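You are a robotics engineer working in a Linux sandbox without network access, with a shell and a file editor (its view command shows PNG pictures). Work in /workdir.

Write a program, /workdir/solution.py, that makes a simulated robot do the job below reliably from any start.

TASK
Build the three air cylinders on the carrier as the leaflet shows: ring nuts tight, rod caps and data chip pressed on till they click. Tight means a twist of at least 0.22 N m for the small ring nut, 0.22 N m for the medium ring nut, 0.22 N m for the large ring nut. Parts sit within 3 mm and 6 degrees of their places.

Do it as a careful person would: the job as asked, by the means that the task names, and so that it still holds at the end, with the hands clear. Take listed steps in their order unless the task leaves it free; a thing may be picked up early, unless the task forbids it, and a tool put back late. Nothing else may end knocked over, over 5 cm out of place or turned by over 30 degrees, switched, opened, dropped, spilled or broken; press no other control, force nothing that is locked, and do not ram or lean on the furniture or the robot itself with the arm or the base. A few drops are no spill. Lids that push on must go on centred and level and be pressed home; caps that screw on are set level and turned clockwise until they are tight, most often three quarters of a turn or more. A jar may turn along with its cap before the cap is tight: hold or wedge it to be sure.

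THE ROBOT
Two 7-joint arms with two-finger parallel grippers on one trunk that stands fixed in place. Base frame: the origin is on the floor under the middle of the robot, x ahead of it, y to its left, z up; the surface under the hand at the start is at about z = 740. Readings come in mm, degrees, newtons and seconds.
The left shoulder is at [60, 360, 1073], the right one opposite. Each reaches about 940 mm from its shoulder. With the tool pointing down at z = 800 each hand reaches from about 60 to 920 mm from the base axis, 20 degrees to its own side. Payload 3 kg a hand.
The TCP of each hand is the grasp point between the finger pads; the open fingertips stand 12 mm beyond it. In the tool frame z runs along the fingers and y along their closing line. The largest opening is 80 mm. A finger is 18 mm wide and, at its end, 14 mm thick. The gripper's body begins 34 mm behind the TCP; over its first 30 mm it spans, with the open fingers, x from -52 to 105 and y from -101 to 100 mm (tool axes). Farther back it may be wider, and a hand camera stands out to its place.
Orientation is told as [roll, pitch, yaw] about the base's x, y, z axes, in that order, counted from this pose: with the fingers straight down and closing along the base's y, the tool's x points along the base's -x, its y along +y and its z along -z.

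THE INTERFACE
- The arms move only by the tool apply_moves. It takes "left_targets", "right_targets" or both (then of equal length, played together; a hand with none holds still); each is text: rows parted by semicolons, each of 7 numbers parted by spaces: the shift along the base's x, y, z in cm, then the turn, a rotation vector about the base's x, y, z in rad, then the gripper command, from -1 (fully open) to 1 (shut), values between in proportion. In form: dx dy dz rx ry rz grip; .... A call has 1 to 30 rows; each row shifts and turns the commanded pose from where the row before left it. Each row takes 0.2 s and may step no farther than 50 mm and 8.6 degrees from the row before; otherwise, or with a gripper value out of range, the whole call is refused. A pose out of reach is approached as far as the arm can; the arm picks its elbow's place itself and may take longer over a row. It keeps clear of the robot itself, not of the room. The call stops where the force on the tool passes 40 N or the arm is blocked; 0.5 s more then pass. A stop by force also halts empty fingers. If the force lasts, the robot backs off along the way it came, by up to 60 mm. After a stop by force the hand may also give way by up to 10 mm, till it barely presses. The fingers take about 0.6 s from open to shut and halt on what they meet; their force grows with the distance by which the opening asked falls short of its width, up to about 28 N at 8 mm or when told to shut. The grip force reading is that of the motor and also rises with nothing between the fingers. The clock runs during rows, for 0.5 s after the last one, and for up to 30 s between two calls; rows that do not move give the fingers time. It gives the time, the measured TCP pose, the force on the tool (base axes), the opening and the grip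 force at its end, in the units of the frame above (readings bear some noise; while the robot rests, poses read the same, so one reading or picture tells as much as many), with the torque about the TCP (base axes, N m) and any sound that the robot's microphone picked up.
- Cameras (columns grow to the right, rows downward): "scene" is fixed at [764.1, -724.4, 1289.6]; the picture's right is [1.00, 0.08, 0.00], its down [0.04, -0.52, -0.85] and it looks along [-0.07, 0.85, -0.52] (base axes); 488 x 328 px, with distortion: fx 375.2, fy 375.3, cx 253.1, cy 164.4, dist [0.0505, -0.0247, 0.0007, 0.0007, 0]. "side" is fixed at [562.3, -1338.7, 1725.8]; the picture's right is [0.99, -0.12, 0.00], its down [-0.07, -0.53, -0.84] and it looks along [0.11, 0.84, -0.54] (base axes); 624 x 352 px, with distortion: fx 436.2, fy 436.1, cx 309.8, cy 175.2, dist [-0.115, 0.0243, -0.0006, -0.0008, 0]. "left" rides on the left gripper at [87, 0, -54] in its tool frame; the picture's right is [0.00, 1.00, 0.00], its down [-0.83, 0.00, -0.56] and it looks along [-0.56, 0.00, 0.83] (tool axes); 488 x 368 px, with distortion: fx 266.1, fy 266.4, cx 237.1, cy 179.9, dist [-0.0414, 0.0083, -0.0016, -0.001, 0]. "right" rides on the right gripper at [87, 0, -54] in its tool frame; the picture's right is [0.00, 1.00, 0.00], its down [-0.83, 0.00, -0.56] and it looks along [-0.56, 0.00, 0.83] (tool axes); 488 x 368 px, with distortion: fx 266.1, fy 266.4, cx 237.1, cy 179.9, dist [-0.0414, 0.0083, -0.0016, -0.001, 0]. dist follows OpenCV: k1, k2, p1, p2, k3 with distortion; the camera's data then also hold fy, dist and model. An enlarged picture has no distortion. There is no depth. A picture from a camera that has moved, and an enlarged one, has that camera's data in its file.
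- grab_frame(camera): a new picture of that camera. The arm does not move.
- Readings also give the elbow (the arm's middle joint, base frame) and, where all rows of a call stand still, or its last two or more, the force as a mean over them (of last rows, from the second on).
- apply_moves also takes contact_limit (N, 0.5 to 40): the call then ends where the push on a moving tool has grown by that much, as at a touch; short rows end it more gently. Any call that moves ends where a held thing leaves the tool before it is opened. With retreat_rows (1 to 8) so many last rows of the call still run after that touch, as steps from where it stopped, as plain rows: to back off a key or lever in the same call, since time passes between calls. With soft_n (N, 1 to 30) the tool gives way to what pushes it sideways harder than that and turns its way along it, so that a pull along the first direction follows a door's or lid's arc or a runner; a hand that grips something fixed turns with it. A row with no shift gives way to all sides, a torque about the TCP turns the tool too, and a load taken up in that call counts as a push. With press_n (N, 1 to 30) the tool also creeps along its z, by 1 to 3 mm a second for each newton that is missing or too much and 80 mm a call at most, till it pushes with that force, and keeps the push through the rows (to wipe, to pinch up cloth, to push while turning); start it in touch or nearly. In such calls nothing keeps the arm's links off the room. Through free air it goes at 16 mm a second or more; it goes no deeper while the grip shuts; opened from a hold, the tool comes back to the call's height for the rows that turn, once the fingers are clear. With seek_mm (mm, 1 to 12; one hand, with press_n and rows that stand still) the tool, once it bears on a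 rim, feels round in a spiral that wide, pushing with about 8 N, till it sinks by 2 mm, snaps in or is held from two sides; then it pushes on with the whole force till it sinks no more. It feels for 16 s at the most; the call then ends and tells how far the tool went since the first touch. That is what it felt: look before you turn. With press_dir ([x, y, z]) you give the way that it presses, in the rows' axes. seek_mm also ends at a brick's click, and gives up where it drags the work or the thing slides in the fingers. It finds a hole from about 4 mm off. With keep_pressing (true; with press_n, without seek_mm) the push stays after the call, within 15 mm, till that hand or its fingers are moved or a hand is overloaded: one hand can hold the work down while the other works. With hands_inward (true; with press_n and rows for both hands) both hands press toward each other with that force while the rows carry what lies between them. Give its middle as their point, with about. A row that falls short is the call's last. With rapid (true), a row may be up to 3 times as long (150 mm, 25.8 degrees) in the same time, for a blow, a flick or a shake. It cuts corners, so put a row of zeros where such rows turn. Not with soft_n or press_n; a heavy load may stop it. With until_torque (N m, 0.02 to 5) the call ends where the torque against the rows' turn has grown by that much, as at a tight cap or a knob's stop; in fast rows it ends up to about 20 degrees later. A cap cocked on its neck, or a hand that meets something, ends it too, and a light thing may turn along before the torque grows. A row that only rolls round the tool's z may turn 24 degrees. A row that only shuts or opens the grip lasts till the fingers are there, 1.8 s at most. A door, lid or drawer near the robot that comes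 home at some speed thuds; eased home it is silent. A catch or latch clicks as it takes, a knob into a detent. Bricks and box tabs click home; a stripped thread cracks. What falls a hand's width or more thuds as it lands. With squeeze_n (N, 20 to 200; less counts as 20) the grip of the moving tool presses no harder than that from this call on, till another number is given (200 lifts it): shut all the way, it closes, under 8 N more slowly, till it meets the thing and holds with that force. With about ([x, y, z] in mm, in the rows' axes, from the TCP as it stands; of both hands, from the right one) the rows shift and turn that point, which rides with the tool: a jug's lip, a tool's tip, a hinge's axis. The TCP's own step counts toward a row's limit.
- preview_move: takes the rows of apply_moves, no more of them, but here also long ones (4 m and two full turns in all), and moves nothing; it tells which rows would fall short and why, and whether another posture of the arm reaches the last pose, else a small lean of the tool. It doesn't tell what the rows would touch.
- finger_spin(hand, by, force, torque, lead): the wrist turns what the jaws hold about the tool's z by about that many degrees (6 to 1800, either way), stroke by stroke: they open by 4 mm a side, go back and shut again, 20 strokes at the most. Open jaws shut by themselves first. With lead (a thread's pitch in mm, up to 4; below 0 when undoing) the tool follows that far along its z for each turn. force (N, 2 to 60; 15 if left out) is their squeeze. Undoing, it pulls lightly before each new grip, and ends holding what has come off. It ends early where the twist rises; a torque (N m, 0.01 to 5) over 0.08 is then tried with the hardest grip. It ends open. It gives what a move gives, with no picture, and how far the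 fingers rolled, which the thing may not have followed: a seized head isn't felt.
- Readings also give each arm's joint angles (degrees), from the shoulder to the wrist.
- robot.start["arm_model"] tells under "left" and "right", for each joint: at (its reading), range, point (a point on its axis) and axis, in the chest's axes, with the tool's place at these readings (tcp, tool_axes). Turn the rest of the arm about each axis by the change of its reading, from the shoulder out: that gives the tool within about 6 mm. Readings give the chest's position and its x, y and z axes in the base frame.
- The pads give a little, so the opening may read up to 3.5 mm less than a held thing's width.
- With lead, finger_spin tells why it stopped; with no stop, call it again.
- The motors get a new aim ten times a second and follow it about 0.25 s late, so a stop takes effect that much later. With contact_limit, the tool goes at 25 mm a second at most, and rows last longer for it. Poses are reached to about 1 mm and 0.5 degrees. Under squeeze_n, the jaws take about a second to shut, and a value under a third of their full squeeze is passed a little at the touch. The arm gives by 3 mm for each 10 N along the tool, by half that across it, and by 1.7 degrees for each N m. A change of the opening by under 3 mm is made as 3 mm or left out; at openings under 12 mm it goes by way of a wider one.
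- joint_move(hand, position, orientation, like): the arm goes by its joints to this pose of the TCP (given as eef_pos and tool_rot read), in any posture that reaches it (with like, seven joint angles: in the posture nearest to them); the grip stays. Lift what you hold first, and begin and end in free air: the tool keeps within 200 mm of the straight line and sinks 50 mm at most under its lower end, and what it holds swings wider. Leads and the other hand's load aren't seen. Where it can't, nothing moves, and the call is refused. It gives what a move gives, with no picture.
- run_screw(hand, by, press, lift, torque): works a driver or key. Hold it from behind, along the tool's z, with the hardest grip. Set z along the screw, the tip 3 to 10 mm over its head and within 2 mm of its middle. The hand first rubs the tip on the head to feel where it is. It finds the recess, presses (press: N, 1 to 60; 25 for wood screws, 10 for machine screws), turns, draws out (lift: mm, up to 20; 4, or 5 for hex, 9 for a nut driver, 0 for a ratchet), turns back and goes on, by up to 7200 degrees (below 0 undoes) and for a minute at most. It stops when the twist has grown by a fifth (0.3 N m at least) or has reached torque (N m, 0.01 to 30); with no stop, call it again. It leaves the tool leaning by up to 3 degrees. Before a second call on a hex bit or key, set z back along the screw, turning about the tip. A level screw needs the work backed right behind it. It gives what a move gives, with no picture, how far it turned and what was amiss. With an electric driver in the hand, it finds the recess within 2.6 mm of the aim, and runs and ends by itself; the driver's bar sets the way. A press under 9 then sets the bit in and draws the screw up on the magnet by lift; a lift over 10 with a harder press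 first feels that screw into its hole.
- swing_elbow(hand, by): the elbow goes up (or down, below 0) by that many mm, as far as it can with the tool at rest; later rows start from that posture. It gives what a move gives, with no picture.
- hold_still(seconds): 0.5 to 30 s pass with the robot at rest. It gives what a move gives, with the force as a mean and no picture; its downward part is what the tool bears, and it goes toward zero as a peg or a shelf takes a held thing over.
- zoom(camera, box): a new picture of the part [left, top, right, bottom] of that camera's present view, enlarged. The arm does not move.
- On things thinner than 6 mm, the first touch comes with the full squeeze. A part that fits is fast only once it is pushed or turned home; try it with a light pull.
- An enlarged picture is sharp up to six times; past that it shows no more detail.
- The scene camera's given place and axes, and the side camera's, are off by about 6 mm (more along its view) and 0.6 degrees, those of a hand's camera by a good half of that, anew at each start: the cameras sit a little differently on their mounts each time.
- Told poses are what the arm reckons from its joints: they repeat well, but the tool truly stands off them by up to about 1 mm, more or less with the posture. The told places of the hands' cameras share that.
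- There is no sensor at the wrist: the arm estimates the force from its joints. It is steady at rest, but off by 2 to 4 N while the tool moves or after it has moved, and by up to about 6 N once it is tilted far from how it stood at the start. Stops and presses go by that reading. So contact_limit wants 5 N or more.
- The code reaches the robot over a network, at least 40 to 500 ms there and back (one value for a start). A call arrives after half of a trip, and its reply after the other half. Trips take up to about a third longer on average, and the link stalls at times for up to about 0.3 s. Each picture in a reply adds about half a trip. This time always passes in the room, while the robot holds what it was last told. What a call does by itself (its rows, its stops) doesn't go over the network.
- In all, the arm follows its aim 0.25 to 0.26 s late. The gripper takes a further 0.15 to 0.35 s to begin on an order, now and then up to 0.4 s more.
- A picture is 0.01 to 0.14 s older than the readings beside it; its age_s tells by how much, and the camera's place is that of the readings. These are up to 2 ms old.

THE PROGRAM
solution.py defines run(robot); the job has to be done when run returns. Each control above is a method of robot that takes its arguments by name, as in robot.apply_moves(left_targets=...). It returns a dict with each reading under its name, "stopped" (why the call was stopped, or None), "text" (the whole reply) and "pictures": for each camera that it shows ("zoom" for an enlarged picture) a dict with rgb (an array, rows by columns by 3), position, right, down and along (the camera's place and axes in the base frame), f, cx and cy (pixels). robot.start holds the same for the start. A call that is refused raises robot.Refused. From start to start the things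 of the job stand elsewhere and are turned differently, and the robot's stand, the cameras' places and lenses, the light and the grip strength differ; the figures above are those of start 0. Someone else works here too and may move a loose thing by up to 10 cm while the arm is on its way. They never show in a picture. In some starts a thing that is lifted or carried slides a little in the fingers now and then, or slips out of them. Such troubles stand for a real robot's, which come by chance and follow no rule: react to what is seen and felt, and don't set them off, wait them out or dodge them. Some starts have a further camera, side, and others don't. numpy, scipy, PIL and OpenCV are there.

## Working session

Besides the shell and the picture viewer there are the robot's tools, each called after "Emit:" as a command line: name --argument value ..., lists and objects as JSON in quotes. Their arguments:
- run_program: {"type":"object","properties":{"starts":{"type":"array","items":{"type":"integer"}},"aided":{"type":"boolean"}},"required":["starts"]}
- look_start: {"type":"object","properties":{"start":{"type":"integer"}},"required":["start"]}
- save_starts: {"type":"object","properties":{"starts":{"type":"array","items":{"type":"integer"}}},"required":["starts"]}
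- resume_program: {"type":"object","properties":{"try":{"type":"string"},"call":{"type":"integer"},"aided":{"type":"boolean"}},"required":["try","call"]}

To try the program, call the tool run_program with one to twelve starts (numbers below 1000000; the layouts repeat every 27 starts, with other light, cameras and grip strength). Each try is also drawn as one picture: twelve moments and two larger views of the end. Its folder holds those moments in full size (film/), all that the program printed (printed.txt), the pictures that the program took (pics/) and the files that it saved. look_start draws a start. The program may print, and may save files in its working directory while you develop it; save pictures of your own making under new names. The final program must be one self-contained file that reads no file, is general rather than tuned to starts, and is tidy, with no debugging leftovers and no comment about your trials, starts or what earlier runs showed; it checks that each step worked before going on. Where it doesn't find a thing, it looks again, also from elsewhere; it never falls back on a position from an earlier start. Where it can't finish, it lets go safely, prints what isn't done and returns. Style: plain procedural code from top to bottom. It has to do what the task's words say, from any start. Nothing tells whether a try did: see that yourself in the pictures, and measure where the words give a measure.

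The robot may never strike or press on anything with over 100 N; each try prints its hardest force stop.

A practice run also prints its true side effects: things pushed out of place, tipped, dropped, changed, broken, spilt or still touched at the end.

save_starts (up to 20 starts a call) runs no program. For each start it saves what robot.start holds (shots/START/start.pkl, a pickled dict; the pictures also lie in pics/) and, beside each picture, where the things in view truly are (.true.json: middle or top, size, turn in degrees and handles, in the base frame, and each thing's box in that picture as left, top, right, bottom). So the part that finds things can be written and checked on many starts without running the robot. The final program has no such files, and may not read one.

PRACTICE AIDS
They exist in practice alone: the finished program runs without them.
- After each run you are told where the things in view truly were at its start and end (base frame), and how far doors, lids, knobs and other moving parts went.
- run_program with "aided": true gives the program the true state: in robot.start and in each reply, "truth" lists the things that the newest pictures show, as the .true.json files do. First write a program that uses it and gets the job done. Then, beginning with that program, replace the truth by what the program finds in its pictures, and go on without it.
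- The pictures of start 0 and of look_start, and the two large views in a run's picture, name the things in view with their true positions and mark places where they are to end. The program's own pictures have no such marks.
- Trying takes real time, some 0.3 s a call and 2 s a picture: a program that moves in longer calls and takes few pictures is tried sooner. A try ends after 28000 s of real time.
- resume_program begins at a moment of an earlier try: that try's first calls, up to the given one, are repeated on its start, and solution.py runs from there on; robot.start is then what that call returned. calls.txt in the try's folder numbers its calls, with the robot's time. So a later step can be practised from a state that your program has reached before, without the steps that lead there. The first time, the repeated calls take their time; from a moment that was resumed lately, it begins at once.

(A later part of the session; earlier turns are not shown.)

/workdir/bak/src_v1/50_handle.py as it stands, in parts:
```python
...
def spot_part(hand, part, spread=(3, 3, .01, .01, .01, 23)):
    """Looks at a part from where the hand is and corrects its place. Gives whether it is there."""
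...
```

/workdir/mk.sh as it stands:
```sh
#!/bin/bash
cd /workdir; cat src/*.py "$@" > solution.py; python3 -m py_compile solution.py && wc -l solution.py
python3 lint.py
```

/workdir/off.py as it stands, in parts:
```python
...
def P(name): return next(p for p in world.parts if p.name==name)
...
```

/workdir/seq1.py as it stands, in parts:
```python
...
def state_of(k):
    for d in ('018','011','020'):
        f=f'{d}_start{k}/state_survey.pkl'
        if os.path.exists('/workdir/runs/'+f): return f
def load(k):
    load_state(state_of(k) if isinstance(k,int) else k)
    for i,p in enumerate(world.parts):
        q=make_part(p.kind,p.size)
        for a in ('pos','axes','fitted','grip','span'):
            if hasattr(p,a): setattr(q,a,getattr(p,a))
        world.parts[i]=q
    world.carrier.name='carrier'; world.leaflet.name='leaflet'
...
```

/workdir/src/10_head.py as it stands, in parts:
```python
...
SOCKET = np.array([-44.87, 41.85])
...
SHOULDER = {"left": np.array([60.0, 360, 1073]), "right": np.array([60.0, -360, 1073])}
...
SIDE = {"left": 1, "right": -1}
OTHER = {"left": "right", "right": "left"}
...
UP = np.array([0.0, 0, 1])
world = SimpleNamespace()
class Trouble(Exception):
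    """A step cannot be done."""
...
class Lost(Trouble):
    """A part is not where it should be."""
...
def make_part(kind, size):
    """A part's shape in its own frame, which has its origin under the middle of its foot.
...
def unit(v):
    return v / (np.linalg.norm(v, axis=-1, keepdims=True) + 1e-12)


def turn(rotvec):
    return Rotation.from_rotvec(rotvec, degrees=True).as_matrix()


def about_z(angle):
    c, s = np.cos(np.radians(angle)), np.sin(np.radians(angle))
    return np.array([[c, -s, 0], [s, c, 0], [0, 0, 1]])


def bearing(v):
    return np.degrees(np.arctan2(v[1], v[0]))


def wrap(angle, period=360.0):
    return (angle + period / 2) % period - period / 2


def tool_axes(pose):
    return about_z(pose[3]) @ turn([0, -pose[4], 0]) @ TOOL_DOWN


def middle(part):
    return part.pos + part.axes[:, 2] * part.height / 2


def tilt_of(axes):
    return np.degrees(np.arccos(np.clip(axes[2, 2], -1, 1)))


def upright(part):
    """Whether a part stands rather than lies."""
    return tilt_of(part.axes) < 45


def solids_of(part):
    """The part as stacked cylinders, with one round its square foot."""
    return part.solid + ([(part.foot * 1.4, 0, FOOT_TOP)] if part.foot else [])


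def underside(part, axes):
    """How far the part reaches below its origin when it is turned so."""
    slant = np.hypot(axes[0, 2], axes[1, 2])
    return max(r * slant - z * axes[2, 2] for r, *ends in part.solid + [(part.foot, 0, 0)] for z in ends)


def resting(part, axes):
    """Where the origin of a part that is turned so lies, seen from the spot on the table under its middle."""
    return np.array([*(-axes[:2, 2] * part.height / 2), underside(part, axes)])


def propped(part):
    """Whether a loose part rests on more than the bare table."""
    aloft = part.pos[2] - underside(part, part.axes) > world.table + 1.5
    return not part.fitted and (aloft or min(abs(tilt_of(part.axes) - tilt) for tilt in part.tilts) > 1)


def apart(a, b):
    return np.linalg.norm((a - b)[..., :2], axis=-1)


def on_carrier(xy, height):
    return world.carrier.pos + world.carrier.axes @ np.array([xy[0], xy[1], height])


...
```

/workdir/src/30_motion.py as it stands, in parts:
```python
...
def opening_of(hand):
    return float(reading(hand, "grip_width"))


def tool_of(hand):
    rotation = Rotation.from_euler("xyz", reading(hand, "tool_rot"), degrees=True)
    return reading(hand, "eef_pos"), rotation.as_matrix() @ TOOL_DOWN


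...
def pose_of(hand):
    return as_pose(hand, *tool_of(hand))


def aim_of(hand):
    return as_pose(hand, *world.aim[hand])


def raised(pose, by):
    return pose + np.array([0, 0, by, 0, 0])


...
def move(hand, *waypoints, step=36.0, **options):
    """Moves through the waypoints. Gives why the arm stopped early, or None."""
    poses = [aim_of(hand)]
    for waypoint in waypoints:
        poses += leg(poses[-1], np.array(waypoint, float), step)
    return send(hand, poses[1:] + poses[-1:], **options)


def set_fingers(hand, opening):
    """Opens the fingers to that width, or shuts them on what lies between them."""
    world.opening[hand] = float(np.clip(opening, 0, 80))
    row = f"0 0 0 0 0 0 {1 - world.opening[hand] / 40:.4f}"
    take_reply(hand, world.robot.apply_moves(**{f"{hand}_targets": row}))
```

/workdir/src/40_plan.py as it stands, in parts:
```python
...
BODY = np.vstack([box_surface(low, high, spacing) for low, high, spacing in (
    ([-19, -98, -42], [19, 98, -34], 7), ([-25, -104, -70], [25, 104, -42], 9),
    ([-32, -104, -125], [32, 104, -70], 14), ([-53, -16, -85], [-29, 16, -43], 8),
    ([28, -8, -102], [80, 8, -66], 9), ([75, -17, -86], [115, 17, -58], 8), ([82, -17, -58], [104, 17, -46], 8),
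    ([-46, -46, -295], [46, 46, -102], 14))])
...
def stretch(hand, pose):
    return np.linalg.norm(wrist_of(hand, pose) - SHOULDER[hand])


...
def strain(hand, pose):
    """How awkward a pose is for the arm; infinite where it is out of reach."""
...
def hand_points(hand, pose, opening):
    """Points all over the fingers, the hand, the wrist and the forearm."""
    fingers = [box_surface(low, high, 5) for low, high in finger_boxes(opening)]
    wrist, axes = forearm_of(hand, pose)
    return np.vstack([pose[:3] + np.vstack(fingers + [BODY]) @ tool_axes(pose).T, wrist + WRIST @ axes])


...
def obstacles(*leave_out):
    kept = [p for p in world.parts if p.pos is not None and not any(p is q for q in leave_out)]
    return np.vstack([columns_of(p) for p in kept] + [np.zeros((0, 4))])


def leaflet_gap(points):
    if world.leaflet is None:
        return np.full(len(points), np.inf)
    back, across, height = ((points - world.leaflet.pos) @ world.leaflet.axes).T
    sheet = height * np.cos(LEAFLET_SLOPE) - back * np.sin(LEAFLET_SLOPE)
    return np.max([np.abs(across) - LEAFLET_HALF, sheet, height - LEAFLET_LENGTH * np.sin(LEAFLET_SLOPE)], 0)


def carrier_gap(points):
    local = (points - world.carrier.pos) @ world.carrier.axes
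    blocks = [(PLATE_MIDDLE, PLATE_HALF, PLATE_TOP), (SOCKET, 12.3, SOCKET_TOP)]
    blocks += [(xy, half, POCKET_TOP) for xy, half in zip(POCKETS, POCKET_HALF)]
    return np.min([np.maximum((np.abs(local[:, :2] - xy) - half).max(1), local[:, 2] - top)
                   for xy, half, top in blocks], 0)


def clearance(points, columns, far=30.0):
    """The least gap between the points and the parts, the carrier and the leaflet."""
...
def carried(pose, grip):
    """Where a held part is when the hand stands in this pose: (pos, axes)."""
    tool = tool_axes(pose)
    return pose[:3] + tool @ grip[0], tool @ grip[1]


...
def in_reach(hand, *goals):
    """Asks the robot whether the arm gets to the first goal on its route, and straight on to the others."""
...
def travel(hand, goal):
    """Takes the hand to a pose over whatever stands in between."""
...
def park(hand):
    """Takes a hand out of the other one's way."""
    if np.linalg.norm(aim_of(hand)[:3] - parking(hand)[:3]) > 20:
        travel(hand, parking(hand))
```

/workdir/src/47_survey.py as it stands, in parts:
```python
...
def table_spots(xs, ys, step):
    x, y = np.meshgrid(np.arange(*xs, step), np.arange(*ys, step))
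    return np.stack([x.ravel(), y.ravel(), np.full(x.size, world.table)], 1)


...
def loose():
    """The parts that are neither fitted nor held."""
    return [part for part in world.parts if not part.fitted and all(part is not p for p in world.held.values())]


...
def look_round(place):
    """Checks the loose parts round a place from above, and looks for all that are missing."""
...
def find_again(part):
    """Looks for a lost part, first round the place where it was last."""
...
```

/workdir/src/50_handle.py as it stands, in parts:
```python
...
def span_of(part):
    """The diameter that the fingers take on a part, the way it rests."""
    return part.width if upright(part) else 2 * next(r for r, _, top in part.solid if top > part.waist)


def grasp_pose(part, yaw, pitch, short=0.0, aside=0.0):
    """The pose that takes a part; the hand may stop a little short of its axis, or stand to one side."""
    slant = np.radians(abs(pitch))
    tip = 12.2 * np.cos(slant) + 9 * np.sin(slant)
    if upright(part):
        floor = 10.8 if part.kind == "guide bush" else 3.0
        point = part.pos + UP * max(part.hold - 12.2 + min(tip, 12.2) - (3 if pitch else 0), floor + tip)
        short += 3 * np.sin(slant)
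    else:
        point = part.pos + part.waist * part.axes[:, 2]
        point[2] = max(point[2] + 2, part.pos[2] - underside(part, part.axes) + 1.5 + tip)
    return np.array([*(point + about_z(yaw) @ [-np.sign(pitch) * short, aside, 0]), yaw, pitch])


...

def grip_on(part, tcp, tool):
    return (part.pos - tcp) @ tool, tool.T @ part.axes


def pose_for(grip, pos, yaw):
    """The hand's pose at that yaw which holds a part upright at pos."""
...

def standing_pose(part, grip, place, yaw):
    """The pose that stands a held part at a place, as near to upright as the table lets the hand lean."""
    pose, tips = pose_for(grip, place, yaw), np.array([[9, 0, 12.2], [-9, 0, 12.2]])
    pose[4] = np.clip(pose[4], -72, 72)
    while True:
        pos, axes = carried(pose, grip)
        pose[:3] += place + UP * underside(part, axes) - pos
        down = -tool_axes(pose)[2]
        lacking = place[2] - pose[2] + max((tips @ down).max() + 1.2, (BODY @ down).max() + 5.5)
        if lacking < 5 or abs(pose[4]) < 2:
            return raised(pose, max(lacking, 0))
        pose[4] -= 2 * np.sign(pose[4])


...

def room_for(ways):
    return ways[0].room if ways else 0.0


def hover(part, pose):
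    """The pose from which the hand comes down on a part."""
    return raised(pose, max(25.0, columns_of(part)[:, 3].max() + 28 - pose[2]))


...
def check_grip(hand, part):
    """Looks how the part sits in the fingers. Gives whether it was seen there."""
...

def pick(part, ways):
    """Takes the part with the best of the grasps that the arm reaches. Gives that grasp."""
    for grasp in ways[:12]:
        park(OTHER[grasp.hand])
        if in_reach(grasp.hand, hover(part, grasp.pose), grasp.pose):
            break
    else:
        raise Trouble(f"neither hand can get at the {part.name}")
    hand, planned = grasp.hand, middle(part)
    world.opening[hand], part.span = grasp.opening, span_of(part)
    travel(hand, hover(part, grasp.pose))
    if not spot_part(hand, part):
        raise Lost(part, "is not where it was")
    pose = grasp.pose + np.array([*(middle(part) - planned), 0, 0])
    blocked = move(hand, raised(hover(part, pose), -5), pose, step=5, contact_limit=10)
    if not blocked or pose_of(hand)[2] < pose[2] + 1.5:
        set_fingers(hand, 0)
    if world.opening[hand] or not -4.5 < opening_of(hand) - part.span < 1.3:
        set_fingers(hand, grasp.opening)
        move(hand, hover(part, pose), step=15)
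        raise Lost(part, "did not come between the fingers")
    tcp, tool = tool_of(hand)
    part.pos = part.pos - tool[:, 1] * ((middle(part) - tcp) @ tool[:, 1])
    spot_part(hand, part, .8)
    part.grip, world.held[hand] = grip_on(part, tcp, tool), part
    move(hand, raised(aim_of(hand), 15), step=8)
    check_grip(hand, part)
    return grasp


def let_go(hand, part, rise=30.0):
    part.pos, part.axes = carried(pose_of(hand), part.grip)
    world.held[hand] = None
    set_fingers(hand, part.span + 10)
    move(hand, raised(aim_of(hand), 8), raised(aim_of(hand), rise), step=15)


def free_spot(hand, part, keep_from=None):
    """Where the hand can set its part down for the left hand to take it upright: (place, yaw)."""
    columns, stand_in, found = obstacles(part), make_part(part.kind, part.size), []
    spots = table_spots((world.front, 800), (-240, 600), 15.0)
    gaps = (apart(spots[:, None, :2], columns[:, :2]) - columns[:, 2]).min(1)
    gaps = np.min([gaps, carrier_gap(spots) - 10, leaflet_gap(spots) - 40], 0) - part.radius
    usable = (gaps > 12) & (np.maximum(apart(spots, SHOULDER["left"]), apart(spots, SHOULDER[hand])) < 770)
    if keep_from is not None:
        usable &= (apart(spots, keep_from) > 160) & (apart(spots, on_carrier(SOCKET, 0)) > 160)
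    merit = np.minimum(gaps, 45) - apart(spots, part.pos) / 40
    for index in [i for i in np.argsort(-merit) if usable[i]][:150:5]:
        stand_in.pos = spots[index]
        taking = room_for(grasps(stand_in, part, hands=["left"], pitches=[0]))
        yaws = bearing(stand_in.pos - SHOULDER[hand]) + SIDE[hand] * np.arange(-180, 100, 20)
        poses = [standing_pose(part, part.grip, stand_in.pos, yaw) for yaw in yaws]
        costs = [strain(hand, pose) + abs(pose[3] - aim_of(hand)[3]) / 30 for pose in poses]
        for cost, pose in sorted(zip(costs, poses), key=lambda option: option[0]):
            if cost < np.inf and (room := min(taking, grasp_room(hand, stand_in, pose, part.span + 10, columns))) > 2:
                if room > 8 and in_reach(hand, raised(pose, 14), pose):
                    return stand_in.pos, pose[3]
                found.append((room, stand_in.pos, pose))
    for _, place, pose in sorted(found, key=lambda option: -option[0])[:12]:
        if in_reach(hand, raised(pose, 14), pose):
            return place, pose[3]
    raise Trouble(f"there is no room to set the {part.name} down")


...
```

```bash
cd /workdir && python3 - <<'EOF'
s=open('src/50_handle.py').read()
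a=s.index('def grasp_pose('); b=s.index('def grip_on(')
s=s[:a]+'''def tips_below(slant):
    """How far the fingertips reach below the TCP when the hand leans so."""
    return 12.2 * np.cos(np.radians(slant)) + 9 * np.sin(np.radians(abs(slant)))


def grasp_pose(part, yaw, pitch, short=0.0, aside=0.0, higher=0.0):
    """The pose that takes a part; the hand may stop a little short of its axis, or stand beside or above it."""
    axis, level = part.axes[:, 2], about_z(yaw)
    point = part.pos + part.waist * axis + 2 * UP
    if upright(part):
        slant = pitch + bearing([axis[2], axis @ level[:, 0]])
        tips, floor = tips_below(slant), 10.8 if part.kind == "guide bush" else 3.0
        point = part.pos + axis * max(part.hold - max(12.2 - tips, 0) - 3 * (abs(slant) > 4), floor + tips)
        point -= level[:, 0] * (np.sign(slant) * short + 3 * np.sin(np.radians(slant)))
    point[2] = max(point[2] + higher, part.pos[2] - underside(part, part.axes) + 1.5 + tips_below(pitch))
    return np.array([*(point + aside * level[:, 1]), yaw, pitch])


def grasp_room(hand, part, pose, opening, columns):
    """The least gap round the hand while it takes the part."""
    points = np.vstack([hand_points(hand, pose, width) for width in np.arange(opening, span_of(part), -20)])
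    body = points[((points - pose[:3]) @ tool_axes(pose))[:, 2] < -33]
    if body[:, 2].min() < world.table + 4:
        return 0.0
    x, y, z = ((body - part.pos) @ part.axes).T
    own = min(np.max([np.hypot(x, y) - r, bottom - z, z - top], 0).min() for r, bottom, top in solids_of(part))
    return min(clearance(points, columns), own + 3)


'''+s[b:]
a=s.index('def standing_pose('); b=s.index('def room_for(')
s=s[:a]+'''def resting_pose(part, grip, place, yaw, tilt=0.0):
    """The pose that rests a held part at a place, as near to that tilt as the table lets the hand lean."""
    pose = pose_for(grip, place, yaw)
    pose[4] = np.clip(pose[4] - np.sign(pose[4]) * tilt, -72, 72)
    while True:
        pos, axes = carried(pose, grip)
        pose[:3] += place + resting(part, axes) - pos
        lacking = place[2] - pose[2] + max(tips_below(pose[4]) + 1.2, (BODY @ -tool_axes(pose)[2]).max() + 5.5)
        if lacking < 5 or abs(pose[4]) < 2:
            return raised(pose, max(lacking, 0))
        pose[4] -= 2 * np.sign(pose[4])


def tilt_left(part, grip):
    """The tilt that is left when a part that is held so is stood up as far as it can be."""
    return tilt_of(carried(resting_pose(part, grip, np.zeros(3), 0.0), grip)[1])


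def squared(part, pose):
    """The part as it lies once fingers in this pose have shut on it and turned it square to them."""
    trial, across, axis = copy(part), tool_axes(pose)[:, 1], part.axes[:, 2]
    rotation = turn(np.degrees(np.cross(axis, unit(axis - across * (axis @ across)))))
    pivot = part.pos + axis * ((pose[:3] - part.pos) @ axis)
    trial.pos = pivot + rotation @ (part.pos - pivot) - across * ((pivot - pose[:3]) @ across)
    trial.axes = rotation @ part.axes
    return trial


def grasp_options(hand, part, pitch):
    """The hand's grasps at that pitch that are within reach."""
    ahead, span, axis = bearing(part.pos - SHOULDER[hand]), span_of(part), part.axes[:, 2]
    erect, tilt = tilt_of(part.axes) < 3, {}
    direct = erect and hand == "left" and not pitch
    first = ahead if erect else ahead + wrap(bearing(axis) - ahead, 7.5)
    for yaw in first + SIDE[hand] * np.arange(-202.5, 100, 7.5):
        skew = np.arcsin(abs(axis @ about_z(yaw)[:, 1]))
        if np.degrees(skew) > (16 if part.height > 25 and not upright(part) else 8):
            continue
        pose = grasp_pose(part, yaw, pitch)
        short = 5.0 if pitch and upright(part) and stretch(hand, pose) > 708 else 0.0
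        cost = strain(hand, grasp_pose(part, yaw, pitch, short)) + (0 if direct else 9) + np.degrees(skew) / 1.5
        if cost == np.inf:
            continue
        left = 0.0 if erect else tilt_left(part, grip_on(squared(part, pose), pose[:3], tool_axes(pose)))
        width = span / np.cos(skew) + 18 * np.tan(skew)
        variants = [(16, 0, 0), (9, 0, 0)] + [(9, 0, 5)] * (propped(part) and not upright(part))
        variants += [(9, aside, 0) for aside in (10, -10, 20, -20) if part.height < 20 and width + 2 * abs(aside) < 71]
        for play, aside, higher in variants:
            yield SimpleNamespace(hand=hand, pose=grasp_pose(part, yaw, pitch, short, aside, higher), width=width,
                                  opening=min(80.0, width + play + 2 * abs(aside)), direct=direct,
                                  stands=left < part.steady,
                                  cost=cost + left / 2 + (16 - play) / 3 + abs(aside) / 4 + higher / 2)


def grasps(part, *leave_out, hands=tuple(SIDE), pitches=(0, 12, -12, 22, -22, 27, 32, -32, 42, -42, 50, -50, -58)):
    """Ways to take the part where it rests, best first."""
    columns, found, best = obstacles(part, *leave_out), [], -np.inf
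    options = [option for hand in hands for pitch in pitches for option in grasp_options(hand, part, pitch)]
    for grasp in sorted(options, key=lambda option: option.cost):
        if 14.5 - grasp.cost < best - 2:
            break
        grasp.room = room = grasp_room(grasp.hand, part, grasp.pose, grasp.opening, columns)
        if room > 2:
            grasp.merit = min(room, 12) + min(room, 25) / 10 - 3 * max(0.0, 5 - room) - grasp.cost
            found.append(grasp)
            best = max(best, grasp.merit)
    return sorted(found, key=lambda grasp: -grasp.merit)


'''+s[b:]
s=s.replace("erect, tilt = tilt_of(part.axes) < 3, {}\n","erect = tilt_of(part.axes) < 3\n")
a=s.index('def pick('); b=s.index('def let_go(')
s=s[:a]+'''def pick(part, ways):
    """Takes the part with the best grasp that the arm reaches, and gives it; None if the part turns out to lie otherwise."""
    for grasp in ways[:12]:
        park(OTHER[grasp.hand])
        if in_reach(grasp.hand, hover(part, grasp.pose), grasp.pose):
            break
    else:
        raise Trouble(f"neither hand can get at the {part.name}")
    hand, planned, axis = grasp.hand, middle(part), part.axes[:, 2]
    world.opening[hand], part.span = grasp.opening, span_of(part)
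    travel(hand, hover(part, grasp.pose))
    if not spot_part(hand, part):
        raise Lost(part, "is not where it was")
    if part.axes[:, 2] @ axis < .99:
        return None
    pose = grasp.pose + np.array([*(middle(part) - planned), 0, 0])
    blocked = move(hand, raised(hover(part, pose), -5), pose, step=5, contact_limit=10)
    if not blocked or pose_of(hand)[2] < pose[2] + 1.5:
        set_fingers(hand, 0)
    if world.opening[hand] or not part.span - 4.5 < opening_of(hand) < grasp.width + 1.3:
        set_fingers(hand, grasp.opening)
        move(hand, hover(part, pose), step=15)
        raise Lost(part, "did not come between the fingers")
    gripped = squared(part, pose_of(hand))
    part.pos, part.axes = gripped.pos, gripped.axes
    spot_part(hand, part, .8)
    part.grip, world.held[hand] = grip_on(part, *tool_of(hand)), part
    move(hand, raised(aim_of(hand), 15), step=8)
    check_grip(hand, part)
    return grasp


'''+s[b:]
a=s.index('def free_spot(')
s=s[:a]+'''def ranked_spots(hand, part, tilt, keep_from):
    """Free places on the table for a held part, the roomy and near ones first."""
    columns, spots = obstacles(part), table_spots((world.front, 800), (-240, 600), 15.0)
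    gaps = (apart(spots[:, None, :2], columns[:, :2]) - columns[:, 2]).min(1)
    gaps = np.min([gaps, carrier_gap(spots) - 10, leaflet_gap(spots) - 40], 0)
    gaps -= max(part.radius, part.height / 2 if tilt else 0)
    usable = (gaps > 12) & (np.maximum(apart(spots, SHOULDER["left"]), apart(spots, SHOULDER[hand])) < 770)
    if tilt:
        usable &= spots[:, 0] > world.front + 40
    if keep_from is not None:
        usable &= (apart(spots, keep_from) > 160) & (apart(spots, on_carrier(SOCKET, 0)) > 160)
    spots, gaps = spots[usable], gaps[usable]
    return spots[np.argsort(apart(spots, part.pos) / 40 - np.minimum(gaps, 45))]


def free_spot(hand, part, tilt, keep_from):
    """Where the hand can set its part down at that tilt for the left hand to take it: (place, yaw), or None."""
    columns, stand_in, found = obstacles(part), make_part(part.kind, part.size), []
    for place in ranked_spots(hand, part, tilt, keep_from)[:150:5]:
        yaws, taking = bearing(place - SHOULDER[hand]) + SIDE[hand] * np.arange(-180, 100, 20), None
        poses = [resting_pose(part, part.grip, place, yaw, tilt) for yaw in yaws]
        costs = [strain(hand, pose) + abs(pose[3] - aim_of(hand)[3]) / 30 for pose in poses]
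        for cost, pose in sorted(zip(costs, poses), key=lambda option: option[0]):
            stand_in.axes = about_z(bearing(carried(pose, part.grip)[1][:, 2])) @ turn([0, tilt, 0])
            stand_in.pos = place + resting(part, stand_in.axes)
            room = grasp_room(hand, stand_in, pose, part.span + 10, columns) if cost < np.inf else 0.0
            if room > 2 and (tilt or taking is None):
                ways = grasps(stand_in, part, hands=["left"], pitches=(27, -42) if tilt else (0,))
                taking = room_for([way for way in ways if way.stands])
            if room > 2 and taking > 2:
                if min(room, taking) > 8 and in_reach(hand, raised(pose, 14), pose):
                    return place, pose[3]
                found.append((min(room, taking), place, pose))
    for _, place, pose in sorted(found, key=lambda option: -option[0])[:12]:
        if in_reach(hand, raised(pose, 14), pose):
            return place, pose[3]
    return None


def set_down(hand, part, keep_from=None):
    """Stands the held part on a free spot, or lays it there if it cannot be stood up the way it is held."""
    for tilt in part.tilts[:2]:
        spot = free_spot(hand, part, tilt, keep_from) if tilt or tilt_left(part, part.grip) < part.steady else None
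        if spot is not None:
            break
    else:
        raise Trouble(f"there is no room to set the {part.name} down")
    travel(hand, raised(resting_pose(part, part.grip, *spot, tilt), 14))
    seen = check_grip(hand, part)
    pose = resting_pose(part, part.grip, *spot, tilt)
    move(hand, raised(pose, 5), raised(pose, -1), step=2.5, contact_limit=8)
    let_go(hand, part)
    if seen and tilt_of(part.axes) < 5.5:
        part.pos[2], part.axes = world.table, about_z(bearing(part.axes[:, 0]))
    else:
        find_again(part)


def in_the_way(part, room):
    """A loose neighbour that is easier to take than the part and leaves more room once it is gone, or None."""
    near = [p for p in loose() if p is not part and apart(p.pos, part.pos) < 150]
    if room >= 5 or room_for(grasps(part, *near)) <= room + 2:
        return None
    near.sort(key=lambda p: apart(p.pos, part.pos) / p.height)
    return next((p for p in near if room_for(grasps(p)) > room + 2), None)


def fetch(part):
    """Ends with the left hand holding the part upright; first moves it, or a neighbour, where that is needed."""
    for _ in range(9):
        ways = grasps(part)
        if room_for(ways) < 8:
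            look_round(part.pos)
            ways = grasps(part)
        neighbour = in_the_way(part, room_for(ways))
        if neighbour is not None:
            if grasp := pick(neighbour, grasps(neighbour)):
                set_down(grasp.hand, neighbour, part.pos)
        elif grasp := pick(part, ways):
            if grasp.direct:
                return
            set_down(grasp.hand, part)
    raise Trouble(f"the {part.name} cannot be taken upright")
'''
open('src/50_handle.py','w').write(s)
EOF
./mk.sh; cat lint.py; cat drops.py g1.py seq1.py; ls runs | tail -12; ls runs/031_start15
```

```text
1798 solution.py
unused: []
long lines: [1393]
world attrs never set: set()
import symtable,builtins,re,ast
src=open('/workdir/solution.py').read()
top=symtable.symtable(src,'s','exec')
defined={s.get_name() for s in top.get_symbols() if s.is_assigned() or s.is_imported() or s.is_namespace()}
used=set()
def walk(t):
    for s in t.get_symbols():
        if s.is_referenced() and (s.is_global() or t is top):
            used.add(s.get_name())
            if s.get_name() not in defined and not hasattr(builtins,s.get_name()): print('UNDEFINED',s.get_name(),'in',t.get_name())
    for c in t.get_children(): walk(c)
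walk(top)
if 'development only' not in src:
    print('unused:',sorted(defined-used-{'run'}))
    print('long lines:',[i+1 for i,l in enumerate(src.splitlines()) if len(l)>120])
sets=set(re.findall(r'world\.(\w+)',' '.join(ast.unparse(t) for n in ast.walk(ast.parse(src)) if isinstance(n,ast.Assign) for t in n.targets)))
print('world attrs never set:',set(re.findall(r'world\.(\w+)',src))-sets)
import sys,glob,re
for d in sys.argv[1:]:
  for f in sorted(glob.glob(f'runs/{d}*/log.txt')):
    print('==',f.split('/')[1])
    L=open(f).read().splitlines()
    for l in L:
        if l.startswith('DROP'): print('  '+re.sub(r'\.\d+','',l))
        elif l.startswith('!!! LOST'): print('    lost',l[9:].split('[')[0],re.search(r'\] \[(\d+)\]',l)[1])
        elif l.startswith('   T {'):
            t=eval(l[5:]); print('      T',t['name'],t['centre'],'tilt',t['tilt'])
        elif l.startswith('!!! FOUND'): print('      '+re.sub(r'(\d\d)\.\d+',r'\1',l[4:]))
        elif l.startswith(('stopped','Traceback')) or 'afresh' in l: print('   ***',l[:120])
exec(open('/workdir/seq1.py').read().split("if __name__")[0])
load(sys.argv[1]); part=next(p for p in world.parts if p.name==sys.argv[2]); print(part.pos,part.axes[:,2])
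cols=obstacles(part)
for hand in SIDE:
  for pitch in (0,22,32,42,50,58,-22,-32,-42,-50):
    ahead=bearing(part.pos-SHOULDER[hand])
    for yaw in ahead + wrap(bearing(part.axes[:, 2]) - ahead, 180) + np.array([-180, 0, 180]):
        p=grasp_pose(part,yaw,pitch)
        if stretch(hand,p)<740 and -201<winding(hand,p)<100: print(hand,p,f'stretch {stretch(hand,p):.0f} wound {winding(hand,p):.0f} slope {forearm_slope(hand,p):.0f} strain {strain(hand,p):.1f} room {grasp_room(hand,part,p,span_of(part)+9,cols):.0f}')
exec(open('/workdir/off.py').read())
import os
def state_of(k):
    for d in ('018','011','020'):
        f=f'{d}_start{k}/state_survey.pkl'
        if os.path.exists('/workdir/runs/'+f): return f
def load(k):
    load_state(state_of(k) if isinstance(k,int) else k)
    for i,p in enumerate(world.parts):
        q=make_part(p.kind,p.size)
        for a in ('pos','axes','fitted','grip','span'):
            if hasattr(p,a): setattr(q,a,getattr(p,a))
        world.parts[i]=q
    world.carrier.name='carrier'; world.leaflet.name='leaflet'
if __name__=='__main__':
  for k in [int(a) for a in sys.argv[1:]]:
    load(k); line=[]; t=time.time(); fit=[]
    for part in world.parts:
        w=grasps(part)
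        if not w: line.append('NONE '+part.name)
        else:
            g=w[0]
            if g.room<8 or not g.direct: line.append(f'{part.name[0]}{part.kind.split()[-1]}:{g.hand[0]} p{g.pose[4]:.0f} w{winding(g.hand,g.pose):.0f} r{g.room:.0f} s{stretch(g.hand,g.pose):.0f}'+(f' o{g.opening-part.width:.0f}' if g.opening-part.width>16.1 else ''))
        pose=np.array([*place_of(part,DEPTH[part.kind][0]+part.hold),0,0])
        c=obstacles(part,*[p for p in world.parts if p.fitted])
        pts=hand_points('left',pose,part.width+10); pts=pts[pts[:,2]>world.table+45]
        r=clearance(pts,c)
        if r<10: fit.append(f'{part.name} {r:.0f}')
        part.pos,part.axes,part.fitted=place_of(part,SEAT[part.kind]),world.carrier.axes,True
    print(k,f'{time.time()-t:.0f}s','; '.join(line),'| FIT',fit,flush=True)
028_start3
028_start4
029_start19
030_start19
031_start15
031_start18
031_start20
031_start23
031_start24
031_start25
031_start26
031_start3
calls.txt
film
film.png
fits
log.txt
pics
printed.txt
solution.py
state_data_chip.pkl
state_fail185.pkl
state_fail328.pkl
state_fail657.pkl
state_lost230.pkl
state_lost390.pkl
state_lost437.pkl
state_lost556.pkl
state_lost80.pkl
state_medium_barrel.pkl
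state_medium_guide_bush.pkl
state_medium_piston.pkl
state_medium_ring_nut.pkl
state_medium_spring.pkl
state_survey.pkl
```

```bash
cd /workdir && sed -i 's|"""Takes the part with the best grasp that the arm reaches, and gives it; None if the part turns out to lie otherwise."""|"""Takes the part with the best grasp that the arm reaches. Gives that grasp, or None if the part lies otherwise."""|' src/50_handle.py && ./mk.sh && (python3 seq1.py $(seq 0 13) > /tmp/a.txt & python3 seq1.py $(seq 14 26) > /tmp/b.txt; wait; cat /tmp/a.txt /tmp/b.txt | cut -c1-330)
```

```text
1798 solution.py
unused: []
long lines: []
world attrs never set: set()Traceback (most recent call last):
Traceback (most recent call last):
  File "/workdir/seq1.py", line 19, in <module>
    w=grasps(part)
  File "<string>", line 1352, in grasps
  File "<string>", line 1340, in grasp_options
TypeError: can't multiply sequence by non-int of type 'numpy.bool'
  File "/workdir/seq1.py", line 19, in <module>
    w=grasps(part)
  File "<string>", line 1352, in grasps
  File "<string>", line 1340, in grasp_options
TypeError: can't multiply sequence by non-int of type 'numpy.bool'
```

```bash
cd /workdir && python3 drops.py 031 | cut -c1-130 | grep -B4 -A0 '\*\*\*' | head -120
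```

```text
== 031_start15
  DROP small barrel row 5 of 12 [767 243 783]
    lost small barrel  80
      T small barrel [801.0, 286.0, 783.0] tilt 0
   *** stopped: FAIL small barrel the small barrel is nowhere to be seen
  DROP large barrel row 5 of 13 [752  66 782]
    lost large barrel  230
      T large barrel [677.0, 52.0, 777.0] tilt 16
   *** stopped: FAIL large barrel the large barrel is nowhere to be seen
--
    lost medium rod cap  437
      T large barrel [677.0, 52.0, 776.0] tilt 16
      T medium rod cap [750.0, -129.0, 748.0] tilt 180
      FOUND medium rod cap [ 752 -129  748] [0. 0. 1.]
   *** the medium rod cap does not go in; taking it afresh
   *** the medium rod cap does not go in; taking it afresh
    lost medium rod cap  556
      T large barrel [677.0, 52.0, 776.0] tilt 16
      T medium rod cap [629.0, 166.0, 748.0] tilt 180
   *** stopped: FAIL medium rod cap the large barrel is nowhere to be seen
--
      FOUND large barrel [637  26 770] [-0. -0.  1.]
  DROP small piston row 15 of 23 [757 232 841 ]
    lost small piston  179
      T small piston [726.0, 108.0, 761.0] tilt 95
   *** stopped: FAIL small piston the small piston is nowhere to be seen
  DROP medium piston row 9 of 24 [640 206  771 ]
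    lost medium piston  289
      T small piston [726.0, 108.0, 761.0] tilt 95
      T medium piston [592.0, 230.0, 788.0] tilt 0
   *** stopped: FAIL medium piston the small piston is nowhere to be seen
--
      FOUND small barrel [722 329 771 ] [-0. -0.  1.]
  DROP medium barrel row 7 of 19 [668 -20 825]
    lost medium barrel  138
      T medium barrel [703.0, -4.0, 768.0] tilt 74
   *** stopped: FAIL medium barrel the medium barrel is nowhere to be seen
  DROP large barrel row 4 of 22 [727 -31 827]
    lost large barrel  244
      T medium barrel [703.0, -3.0, 769.0] tilt 73
      T large barrel [802.0, -58.0, 764.0] tilt 91
   *** stopped: FAIL large barrel the medium barrel is nowhere to be seen
--
    lost small piston  355
      T small piston [569.0, -25.0, 749.0] tilt 95
      T medium barrel [703.0, -3.0, 769.0] tilt 73
      T large barrel [802.0, -58.0, 764.0] tilt 91
   *** stopped: FAIL small piston the medium barrel is nowhere to be seen
--
  DROP medium barrel row 7 of 20 [680 -20 825 ]
    lost medium barrel  141
      T medium barrel [872.0, 20.0, 761.0] tilt 91
      FOUND medium barrel [871   21 760] [-0.86 -0.51 -0.02]
   *** stopped: FAIL medium barrel neither hand can get at the medium barrel
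--
  DROP large guide bush row 4 of 29 [739 376 802]
    lost large guide bush  416
      T large guide bush [769.0, 404.0, 751.0] tilt 0
      FOUND large guide bush [768 404 751] [-0.  0.  1.]
   *** the large ring nut sits askew in the fingers; taking it afresh
--
      FOUND small rod cap [684 116 749] [-0.99 -0.16  0.  ]
    lost small rod cap  715
      T small rod cap [630.0, 112.0, 748.0] tilt 180
      FOUND small rod cap [630 112 748] [ 0. -0.  1.]
   *** the small rod cap does not go in; taking it afresh
   *** the small rod cap does not go in; taking it afresh
   *** the small rod cap does not go in; taking it afresh
   *** the small rod cap does not go in; taking it afresh
   *** the small rod cap does not go in; taking it afresh
   *** stopped: FAIL small rod cap the small rod cap could not be fitted
--
  DROP small barrel row 3 of 11 [775 250 791]
    lost small barrel  80
      T small barrel [849.0, 294.0, 757.0] tilt 91
      FOUND small barrel [848 295 757] [ 0.97  0.23 -0.02]
   *** stopped: FAIL small barrel there is no room to set the small barrel down
  DROP medium barrel row 9 of 22 [704  86 786]
    lost medium barrel  108
      T small barrel [850.0, 294.0, 757.0] tilt 91
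      T medium barrel [675.0, 55.0, 776.0] tilt 18
   *** stopped: FAIL medium barrel the medium barrel is nowhere to be seen
   *** stopped: FAIL large barrel no free way for the left hand
--
  DROP small ring nut row 0 of 10 [747 -97 765]
    lost small ring nut  651
      T small ring nut [795.0, -116.0, 748.0] tilt 0
      FOUND small ring nut [ 794 -117  747] [0. 0. 1.]
   *** stopped: FAIL medium ring nut neither hand can get at the medium ring nut
```

```bash
cd /workdir && python3 - <<'EOF'
s=open('src/50_handle.py').read()
s=s.replace("""        variants = [(16, 0, 0), (9, 0, 0)] + [(9, 0, 5)] * (propped(part) and not upright(part))
""","""        variants = [(16, 0, 0), (9, 0, 0)] + ([(9, 0, 5)] if propped(part) and not upright(part) else [])
""")
open('src/50_handle.py','w').write(s)
EOF
./mk.sh && (python3 seq1.py $(seq 0 13) > /tmp/a.txt & python3 seq1.py $(seq 14 26) > /tmp/b.txt; wait; cat /tmp/a.txt /tmp/b.txt | cut -c1-330)
```

```text
1798 solution.py
unused: []
long lines: []
world attrs never set: set()
0 6s mbarrel:r p12 w0 r20 s678; snut:r p0 w-15 r27 s680; lnut:r p0 w-37 r28 s553; scap:r p0 w0 r30 s568; mcap:r p0 w-0 r30 s660; lcap:l p-42 w-180 r25 s705 | FIT []
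1 6s mbarrel:r p0 w-0 r30 s697; snut:r p22 w-0 r27 s691; lnut:r p0 w-0 r30 s601; mcap:r p0 w-0 r30 s689; lcap:l p27 w0 r26 s707 | FIT []
2 5s mbarrel:r p12 w0 r17 s683; lbarrel:r p0 w-0 r28 s655; lbush:l p22 w-15 r28 s705; snut:r p0 w-0 r24 s694; lnut:r p0 w23 r27 s594; scap:r p0 w-22 r24 s620; mcap:r p0 w0 r30 s590; lcap:l p-42 w-180 r27 s711 | FIT []
3 5s sbarrel:l p12 w0 r24 s705; mbarrel:r p12 w-8 r20 s682; mspring:r p0 w0 r23 s560; lbush:l p12 w0 r30 s684; snut:r p0 w-0 r30 s694; lnut:r p0 w0 r30 s573; mcap:r p0 w0 r30 s695; lcap:l p-42 w-180 r27 s711 | FIT []
4 8s dchip:r p-12 w-60 r16 s679; sbarrel:l p22 w0 r22 s706; mbarrel:r p0 w30 r29 s683; snut:r p0 w-0 r30 s694; lnut:r p0 w0 r30 s595; scap:r p0 w-0 r30 s472; mcap:r p12 w-0 r30 s675; lcap:l p12 w-0 r30 s683 | FIT []
5 6s mbarrel:r p0 w-0 r30 s679; mspring:r p0 w60 r13 s591; snut:r p-32 w-180 r16 s709; lnut:r p0 w-0 r26 s589; scap:r p0 w0 r30 s512; mcap:r p0 w0 r30 s638 | FIT []
6 5s mbarrel:r p12 w0 r15 s703; mspring:r p0 w0 r30 s658; snut:r p22 w-0 r27 s698; lnut:r p0 w0 r30 s585; mcap:r p22 w-0 r28 s703 | FIT []
7 6s mbarrel:r p12 w-0 r24 s702; snut:r p0 w-0 r23 s666; lnut:r p0 w-0 r30 s609; mcap:r p0 w0 r30 s676; NONE large rod cap | FIT []
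8 5s mbarrel:r p12 w0 r24 s692; mspring:r p0 w-7 r29 s671; snut:r p0 w-0 r30 s676; lnut:r p0 w-0 r30 s580; mcap:r p12 w8 r30 s703 | FIT []
9 6s mbarrel:r p0 w-0 r30 s692; snut:r p22 w-0 r29 s705; lnut:r p0 w-30 r26 s578; scap:r p0 w-52 r23 s602; mcap:r p0 w0 r30 s584 | FIT []
10 5s mbarrel:r p12 w0 r15 s677; lbarrel:r p0 w0 r30 s636; mspring:r p0 w0 r30 s685; snut:r p27 w0 r27 s713; lnut:r p0 w0 r30 s593; mcap:r p0 w-0 r30 s704; lcap:l p27 w-23 r15 s703 | FIT []
11 12s dchip:l p0 w-128 r2 s575; mbarrel:l p32 w-0 r17 s715; lbush:l p12 w0 r30 s704; snut:r p12 w-0 r30 s675; lnut:r p0 w-0 r30 s559; mcap:r p12 w-0 r30 s707 | FIT []
12 6s mbarrel:r p22 w-23 r19 s697; snut:r p0 w-0 r30 s677; lnut:r p0 w-0 r30 s556; scap:r p0 w0 r30 s614; mcap:r p12 w-0 r30 s674; lcap:l p27 w-0 r28 s714 | FIT []
13 6s sbarrel:l p12 w-8 r24 s694; mbarrel:r p0 w60 r21 s665; mspring:r p0 w0 r30 s674; snut:r p27 w-15 r23 s704; lnut:r p0 w-0 r30 s594; mcap:r p0 w-0 r30 s708; lcap:l p12 w-0 r30 s699 | FIT ['small barrel 6', 'large barrel 7']
14 6s mspring:r p0 w-7 r29 s676; lbush:l p22 w-15 r27 s694; snut:r p0 w-0 r26 s696; lnut:r p0 w0 r30 s609; mcap:r p0 w0 r30 s635 | FIT []
15 6s mbarrel:r p27 w-0 r17 s706; snut:r p27 w0 r27 s710; lnut:r p0 w0 r30 s609; mcap:r p12 w-0 r30 s674 | FIT []
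16 7s dchip:l p0 w82 r5 s531; mbarrel:r p32 w0 r17 s706; mspring:r p0 w-60 r27 s704; lbush:l p22 w-8 r14 s710; snut:r p0 w0 r28 s700; lnut:r p0 w-0 r30 s605; mcap:r p12 w-0 r30 s708 | FIT []
17 6s sbarrel:l p12 w-0 r24 s683; mbarrel:l p32 w-0 r17 s708; snut:r p22 w23 r27 s705; lnut:r p0 w-0 r30 s583; mcap:r p0 w0 r30 s678 | FIT []
18 6s mbarrel:l p-42 w-180 r17 s713; mspring:r p12 w-30 r11 s706; snut:r p12 w-23 r23 s695; lnut:r p0 w15 r29 s552; scap:r p0 w0 r30 s589; mcap:r p12 w0 r30 s674 | FIT []
19 6s mbarrel:r p0 w0 r29 s695; mspring:r p0 w0 r22 s570; snut:r p12 w15 r30 s704; lnut:r p0 w-0 r30 s613; scap:r p0 w0 r30 s505; mcap:r p0 w0 r30 s676 | FIT []
20 6s mbarrel:r p0 w0 r30 s711; mspring:r p0 w-22 r25 s593; snut:r p0 w-23 r25 s670; lnut:r p0 w-0 r30 s555; mcap:r p0 w0 r30 s647; lcap:l p12 w-0 r30 s694 | FIT []
21 5s mbarrel:r p12 w-8 r15 s682; mspring:r p0 w0 r30 s623; lbush:l p12 w-0 r30 s697; snut:r p0 w-0 r30 s674; lnut:r p0 w-0 r30 s562; mcap:r p22 w-0 r28 s693; lcap:l p27 w0 r28 s707 | FIT []
22 5s sbarrel:l p12 w-0 r24 s700; mbarrel:r p0 w-0 r29 s710; mspring:r p0 w-68 r24 s650; lbush:l p22 w-0 r20 s695; snut:r p0 w0 r30 s686; lnut:r p0 w8 r28 s568; scap:r p0 w-0 r30 s542; mcap:r p0 w-0 r30 s668 | FIT []
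23 6s mbarrel:r p12 w-0 r17 s680; lbush:l p27 w-0 r29 s705; snut:r p0 w-0 r30 s687; lnut:r p0 w-23 r29 s607; mcap:r p0 w-0 r30 s635 | FIT []
24 5s mbarrel:r p12 w0 r23 s691; snut:r p27 w-0 r14 s703; lnut:r p0 w-0 r30 s615; mcap:r p0 w0 r30 s658 | FIT []
25 5s mbarrel:r p12 w-15 r24 s702; mspring:r p0 w-0 r30 s682; snut:r p12 w0 r25 s706; lnut:r p0 w0 r30 s624; mcap:r p0 w-0 r30 s678 | FIT []
26 6s mspring:r p27 w-23 r10 s675; lbush:l p27 w-0 r28 s706; snut:r p0 w0 r30 s679; lnut:r p0 w0 r30 s600; scap:r p0 w0 r30 s488; mcap:r p12 w-0 r23 s693 | FIT []
```

```bash
cd /workdir && cat > t7.py <<'EOF'
exec(open('/workdir/seq1.py').read().split("if __name__")[0])
for k in range(27):
    load(k); p=P('large rod cap'); print(k,state_of(k),p.pos,round(float(apart(p.pos,SHOULDER['left']))))
EOF
python3 t7.py; ls runs | grep -E 'start7$|start34$'; grep -n "large rod cap" runs/*_start7/log.txt | head -20 | cut -c1-200
```

```text
0 018_start0/state_survey.pkl [912.4  560.31 739.99] 876
1 018_start1/state_survey.pkl [922.21 427.36 740.58] 865
2 011_start2/state_survey.pkl [935.57 502.93 739.85] 887
3 011_start3/state_survey.pkl [928.75 538.5  740.18] 887
4 011_start4/state_survey.pkl [833.35 564.74 739.69] 800
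5 018_start5/state_survey.pkl [721.13 525.4  741.16] 682
6 018_start6/state_survey.pkl [789.81 583.29 740.76] 763
7 018_start7/state_survey.pkl [930.75 523.34 740.17] 886
8 018_start8/state_survey.pkl [768.04 507.47 740.06] 723
9 018_start9/state_survey.pkl [814.57 529.24 739.56] 773
10 018_start10/state_survey.pkl [896.24 516.8  740.13] 851
11 018_start11/state_survey.pkl [821.65 487.41 740.12] 772
12 018_start12/state_survey.pkl [925.72 468.24 740.19] 872
13 018_start13/state_survey.pkl [856.63 537.82 739.89] 816
14 018_start14/state_survey.pkl [762.83 570.5  740.06] 734
15 020_start15/state_survey.pkl [780.99 405.95 739.48] 722
16 020_start16/state_survey.pkl [824.05 418.16 740.07] 766
17 020_start17/state_survey.pkl [769.35 567.46 739.99] 739
18 020_start18/state_survey.pkl [719.77 538.23 740.15] 683
19 020_start19/state_survey.pkl [711.76 522.45 740.43] 672
20 020_start20/state_survey.pkl [864.28 465.   740.63] 811
21 020_start21/state_survey.pkl [915.64 488.05 739.86] 865
22 020_start22/state_survey.pkl [779.02 544.76 740.27] 742
23 020_start23/state_survey.pkl [768.72 526.44 739.52] 728
24 020_start24/state_survey.pkl [773.35 549.97 740.35] 738
25 020_start25/state_survey.pkl [837.71 517.31 739.99] 793
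26 020_start26/state_survey.pkl [819.94 542.73 740.05] 782
003_start7
017_start7
018_start7
021_start7
022_start7
runs/018_start7/log.txt:234:stopped: neither hand can get at the large rod cap
runs/018_start7/log.txt:235:not done: large rod cap
runs/022_start7/log.txt:1:   fit 132 large rod cap sup=1.00 pos=[931.17 522.48 740.17] d=[ 0.42 -0.85 -0.  ] tilt=[ 0. -0.] yaw=-0.0
runs/022_start7/log.txt:3:   fit 133 large rod cap sup=1.00 pos=[931.25 521.55 740.17] d=[ 0.08 -0.93 -0.  ] tilt=[-0. -0.] yaw=-0.0
runs/022_start7/log.txt:4:   fit 134 large rod cap sup=1.00 pos=[931.06 521.14 740.17] d=[-0.08  0.21 -0.  ] tilt=[-0. -0.] yaw=-0.0
runs/022_start7/log.txt:5:   fit 135 large rod cap (held) sup=1.00 pos=[930.94 521.22 754.03] d=[-0.02 -0.01 -0.34] tilt=[ 0. -0.] yaw=-0.0
runs/022_start7/log.txt:6:PICKED left large rod cap room 2 [-8.89 -0.21 17.48] [423] t=1090.9 [ 923.4   522.3   772.1  -189.23  -49.8 ] F=[-0.1, -0.5, 3.5] M=[0.19, 0.43, -0.07] w=22.7 gf=42.8 
runs/022_start7/log.txt:7:   fit 136 large rod cap (held) sup=1.00 pos=[793.51 554.59 754.27] d=[ 0.07  0.05 -0.12] tilt=[0.23 0.26] yaw=24.4
runs/022_start7/log.txt:8:SET left large rod cap [793.98 554.7  740.17]
runs/022_start7/log.txt:9:   fit 137 large rod cap sup=1.00 pos=[794.23 553.91 740.17] d=[ 0.25 -0.79 -0.  ] tilt=[0. 0.] yaw=24.3
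runs/022_start7/log.txt:10:   fit 138 large rod cap sup=0.98 pos=[794.1  553.65 740.17] d=[-0.16 -0.15 -0.  ] tilt=[0. 0.] yaw=24.3
runs/022_start7/log.txt:11:   fit 139 large rod cap (held) sup=1.00 pos=[794.98 554.1  754.58] d=[ 0.78  0.25 -0.6 ] tilt=[-0.02 -0.01] yaw=24.3
runs/022_start7/log.txt:12:PICKED left large rod cap room 30 [-0.59 -0.05 17.23] [438] t=1118.6 [794.3 554.  771.8  15.3   0.3] F=[0.8, 0.8, 0.0] M=[0.17, 0.23, 0.01] w=22.9 gf=42.6 
runs/022_start7/log.txt:13:   fit 140 large rod cap (held) sup=1.00 pos=[766.4   69.06 870.12] d=[-0.16 -0.02  0.15] tilt=[-0.02 -0.21] yaw=9.4
runs/022_start7/log.txt:14:LINED large rod cap [  0.41   0.07 123.15] [-0.44 -0.07 17.08] [441] t=1127.3 [766.2  68.9 880.4   0.4   0.2] F=[-0.1, -1.0, -0.3] M=[0.36, 0.08, -0.06] w=22.9 gf=42.8 
runs/022_start7/log.txt:19:   fit 141 large rod cap sup=0.80 pos=[766.45  68.59 849.33] d=[ 0.16 -0.17  0.16] tilt=[0. 0.] yaw=0.2
runs/022_start7/log.txt:20:   fit 142 large rod cap sup=0.81 pos=[766.59  68.66 849.17] d=[ 0.3 -0.1  0. ] tilt=[-0.  0.] yaw=0.2
```

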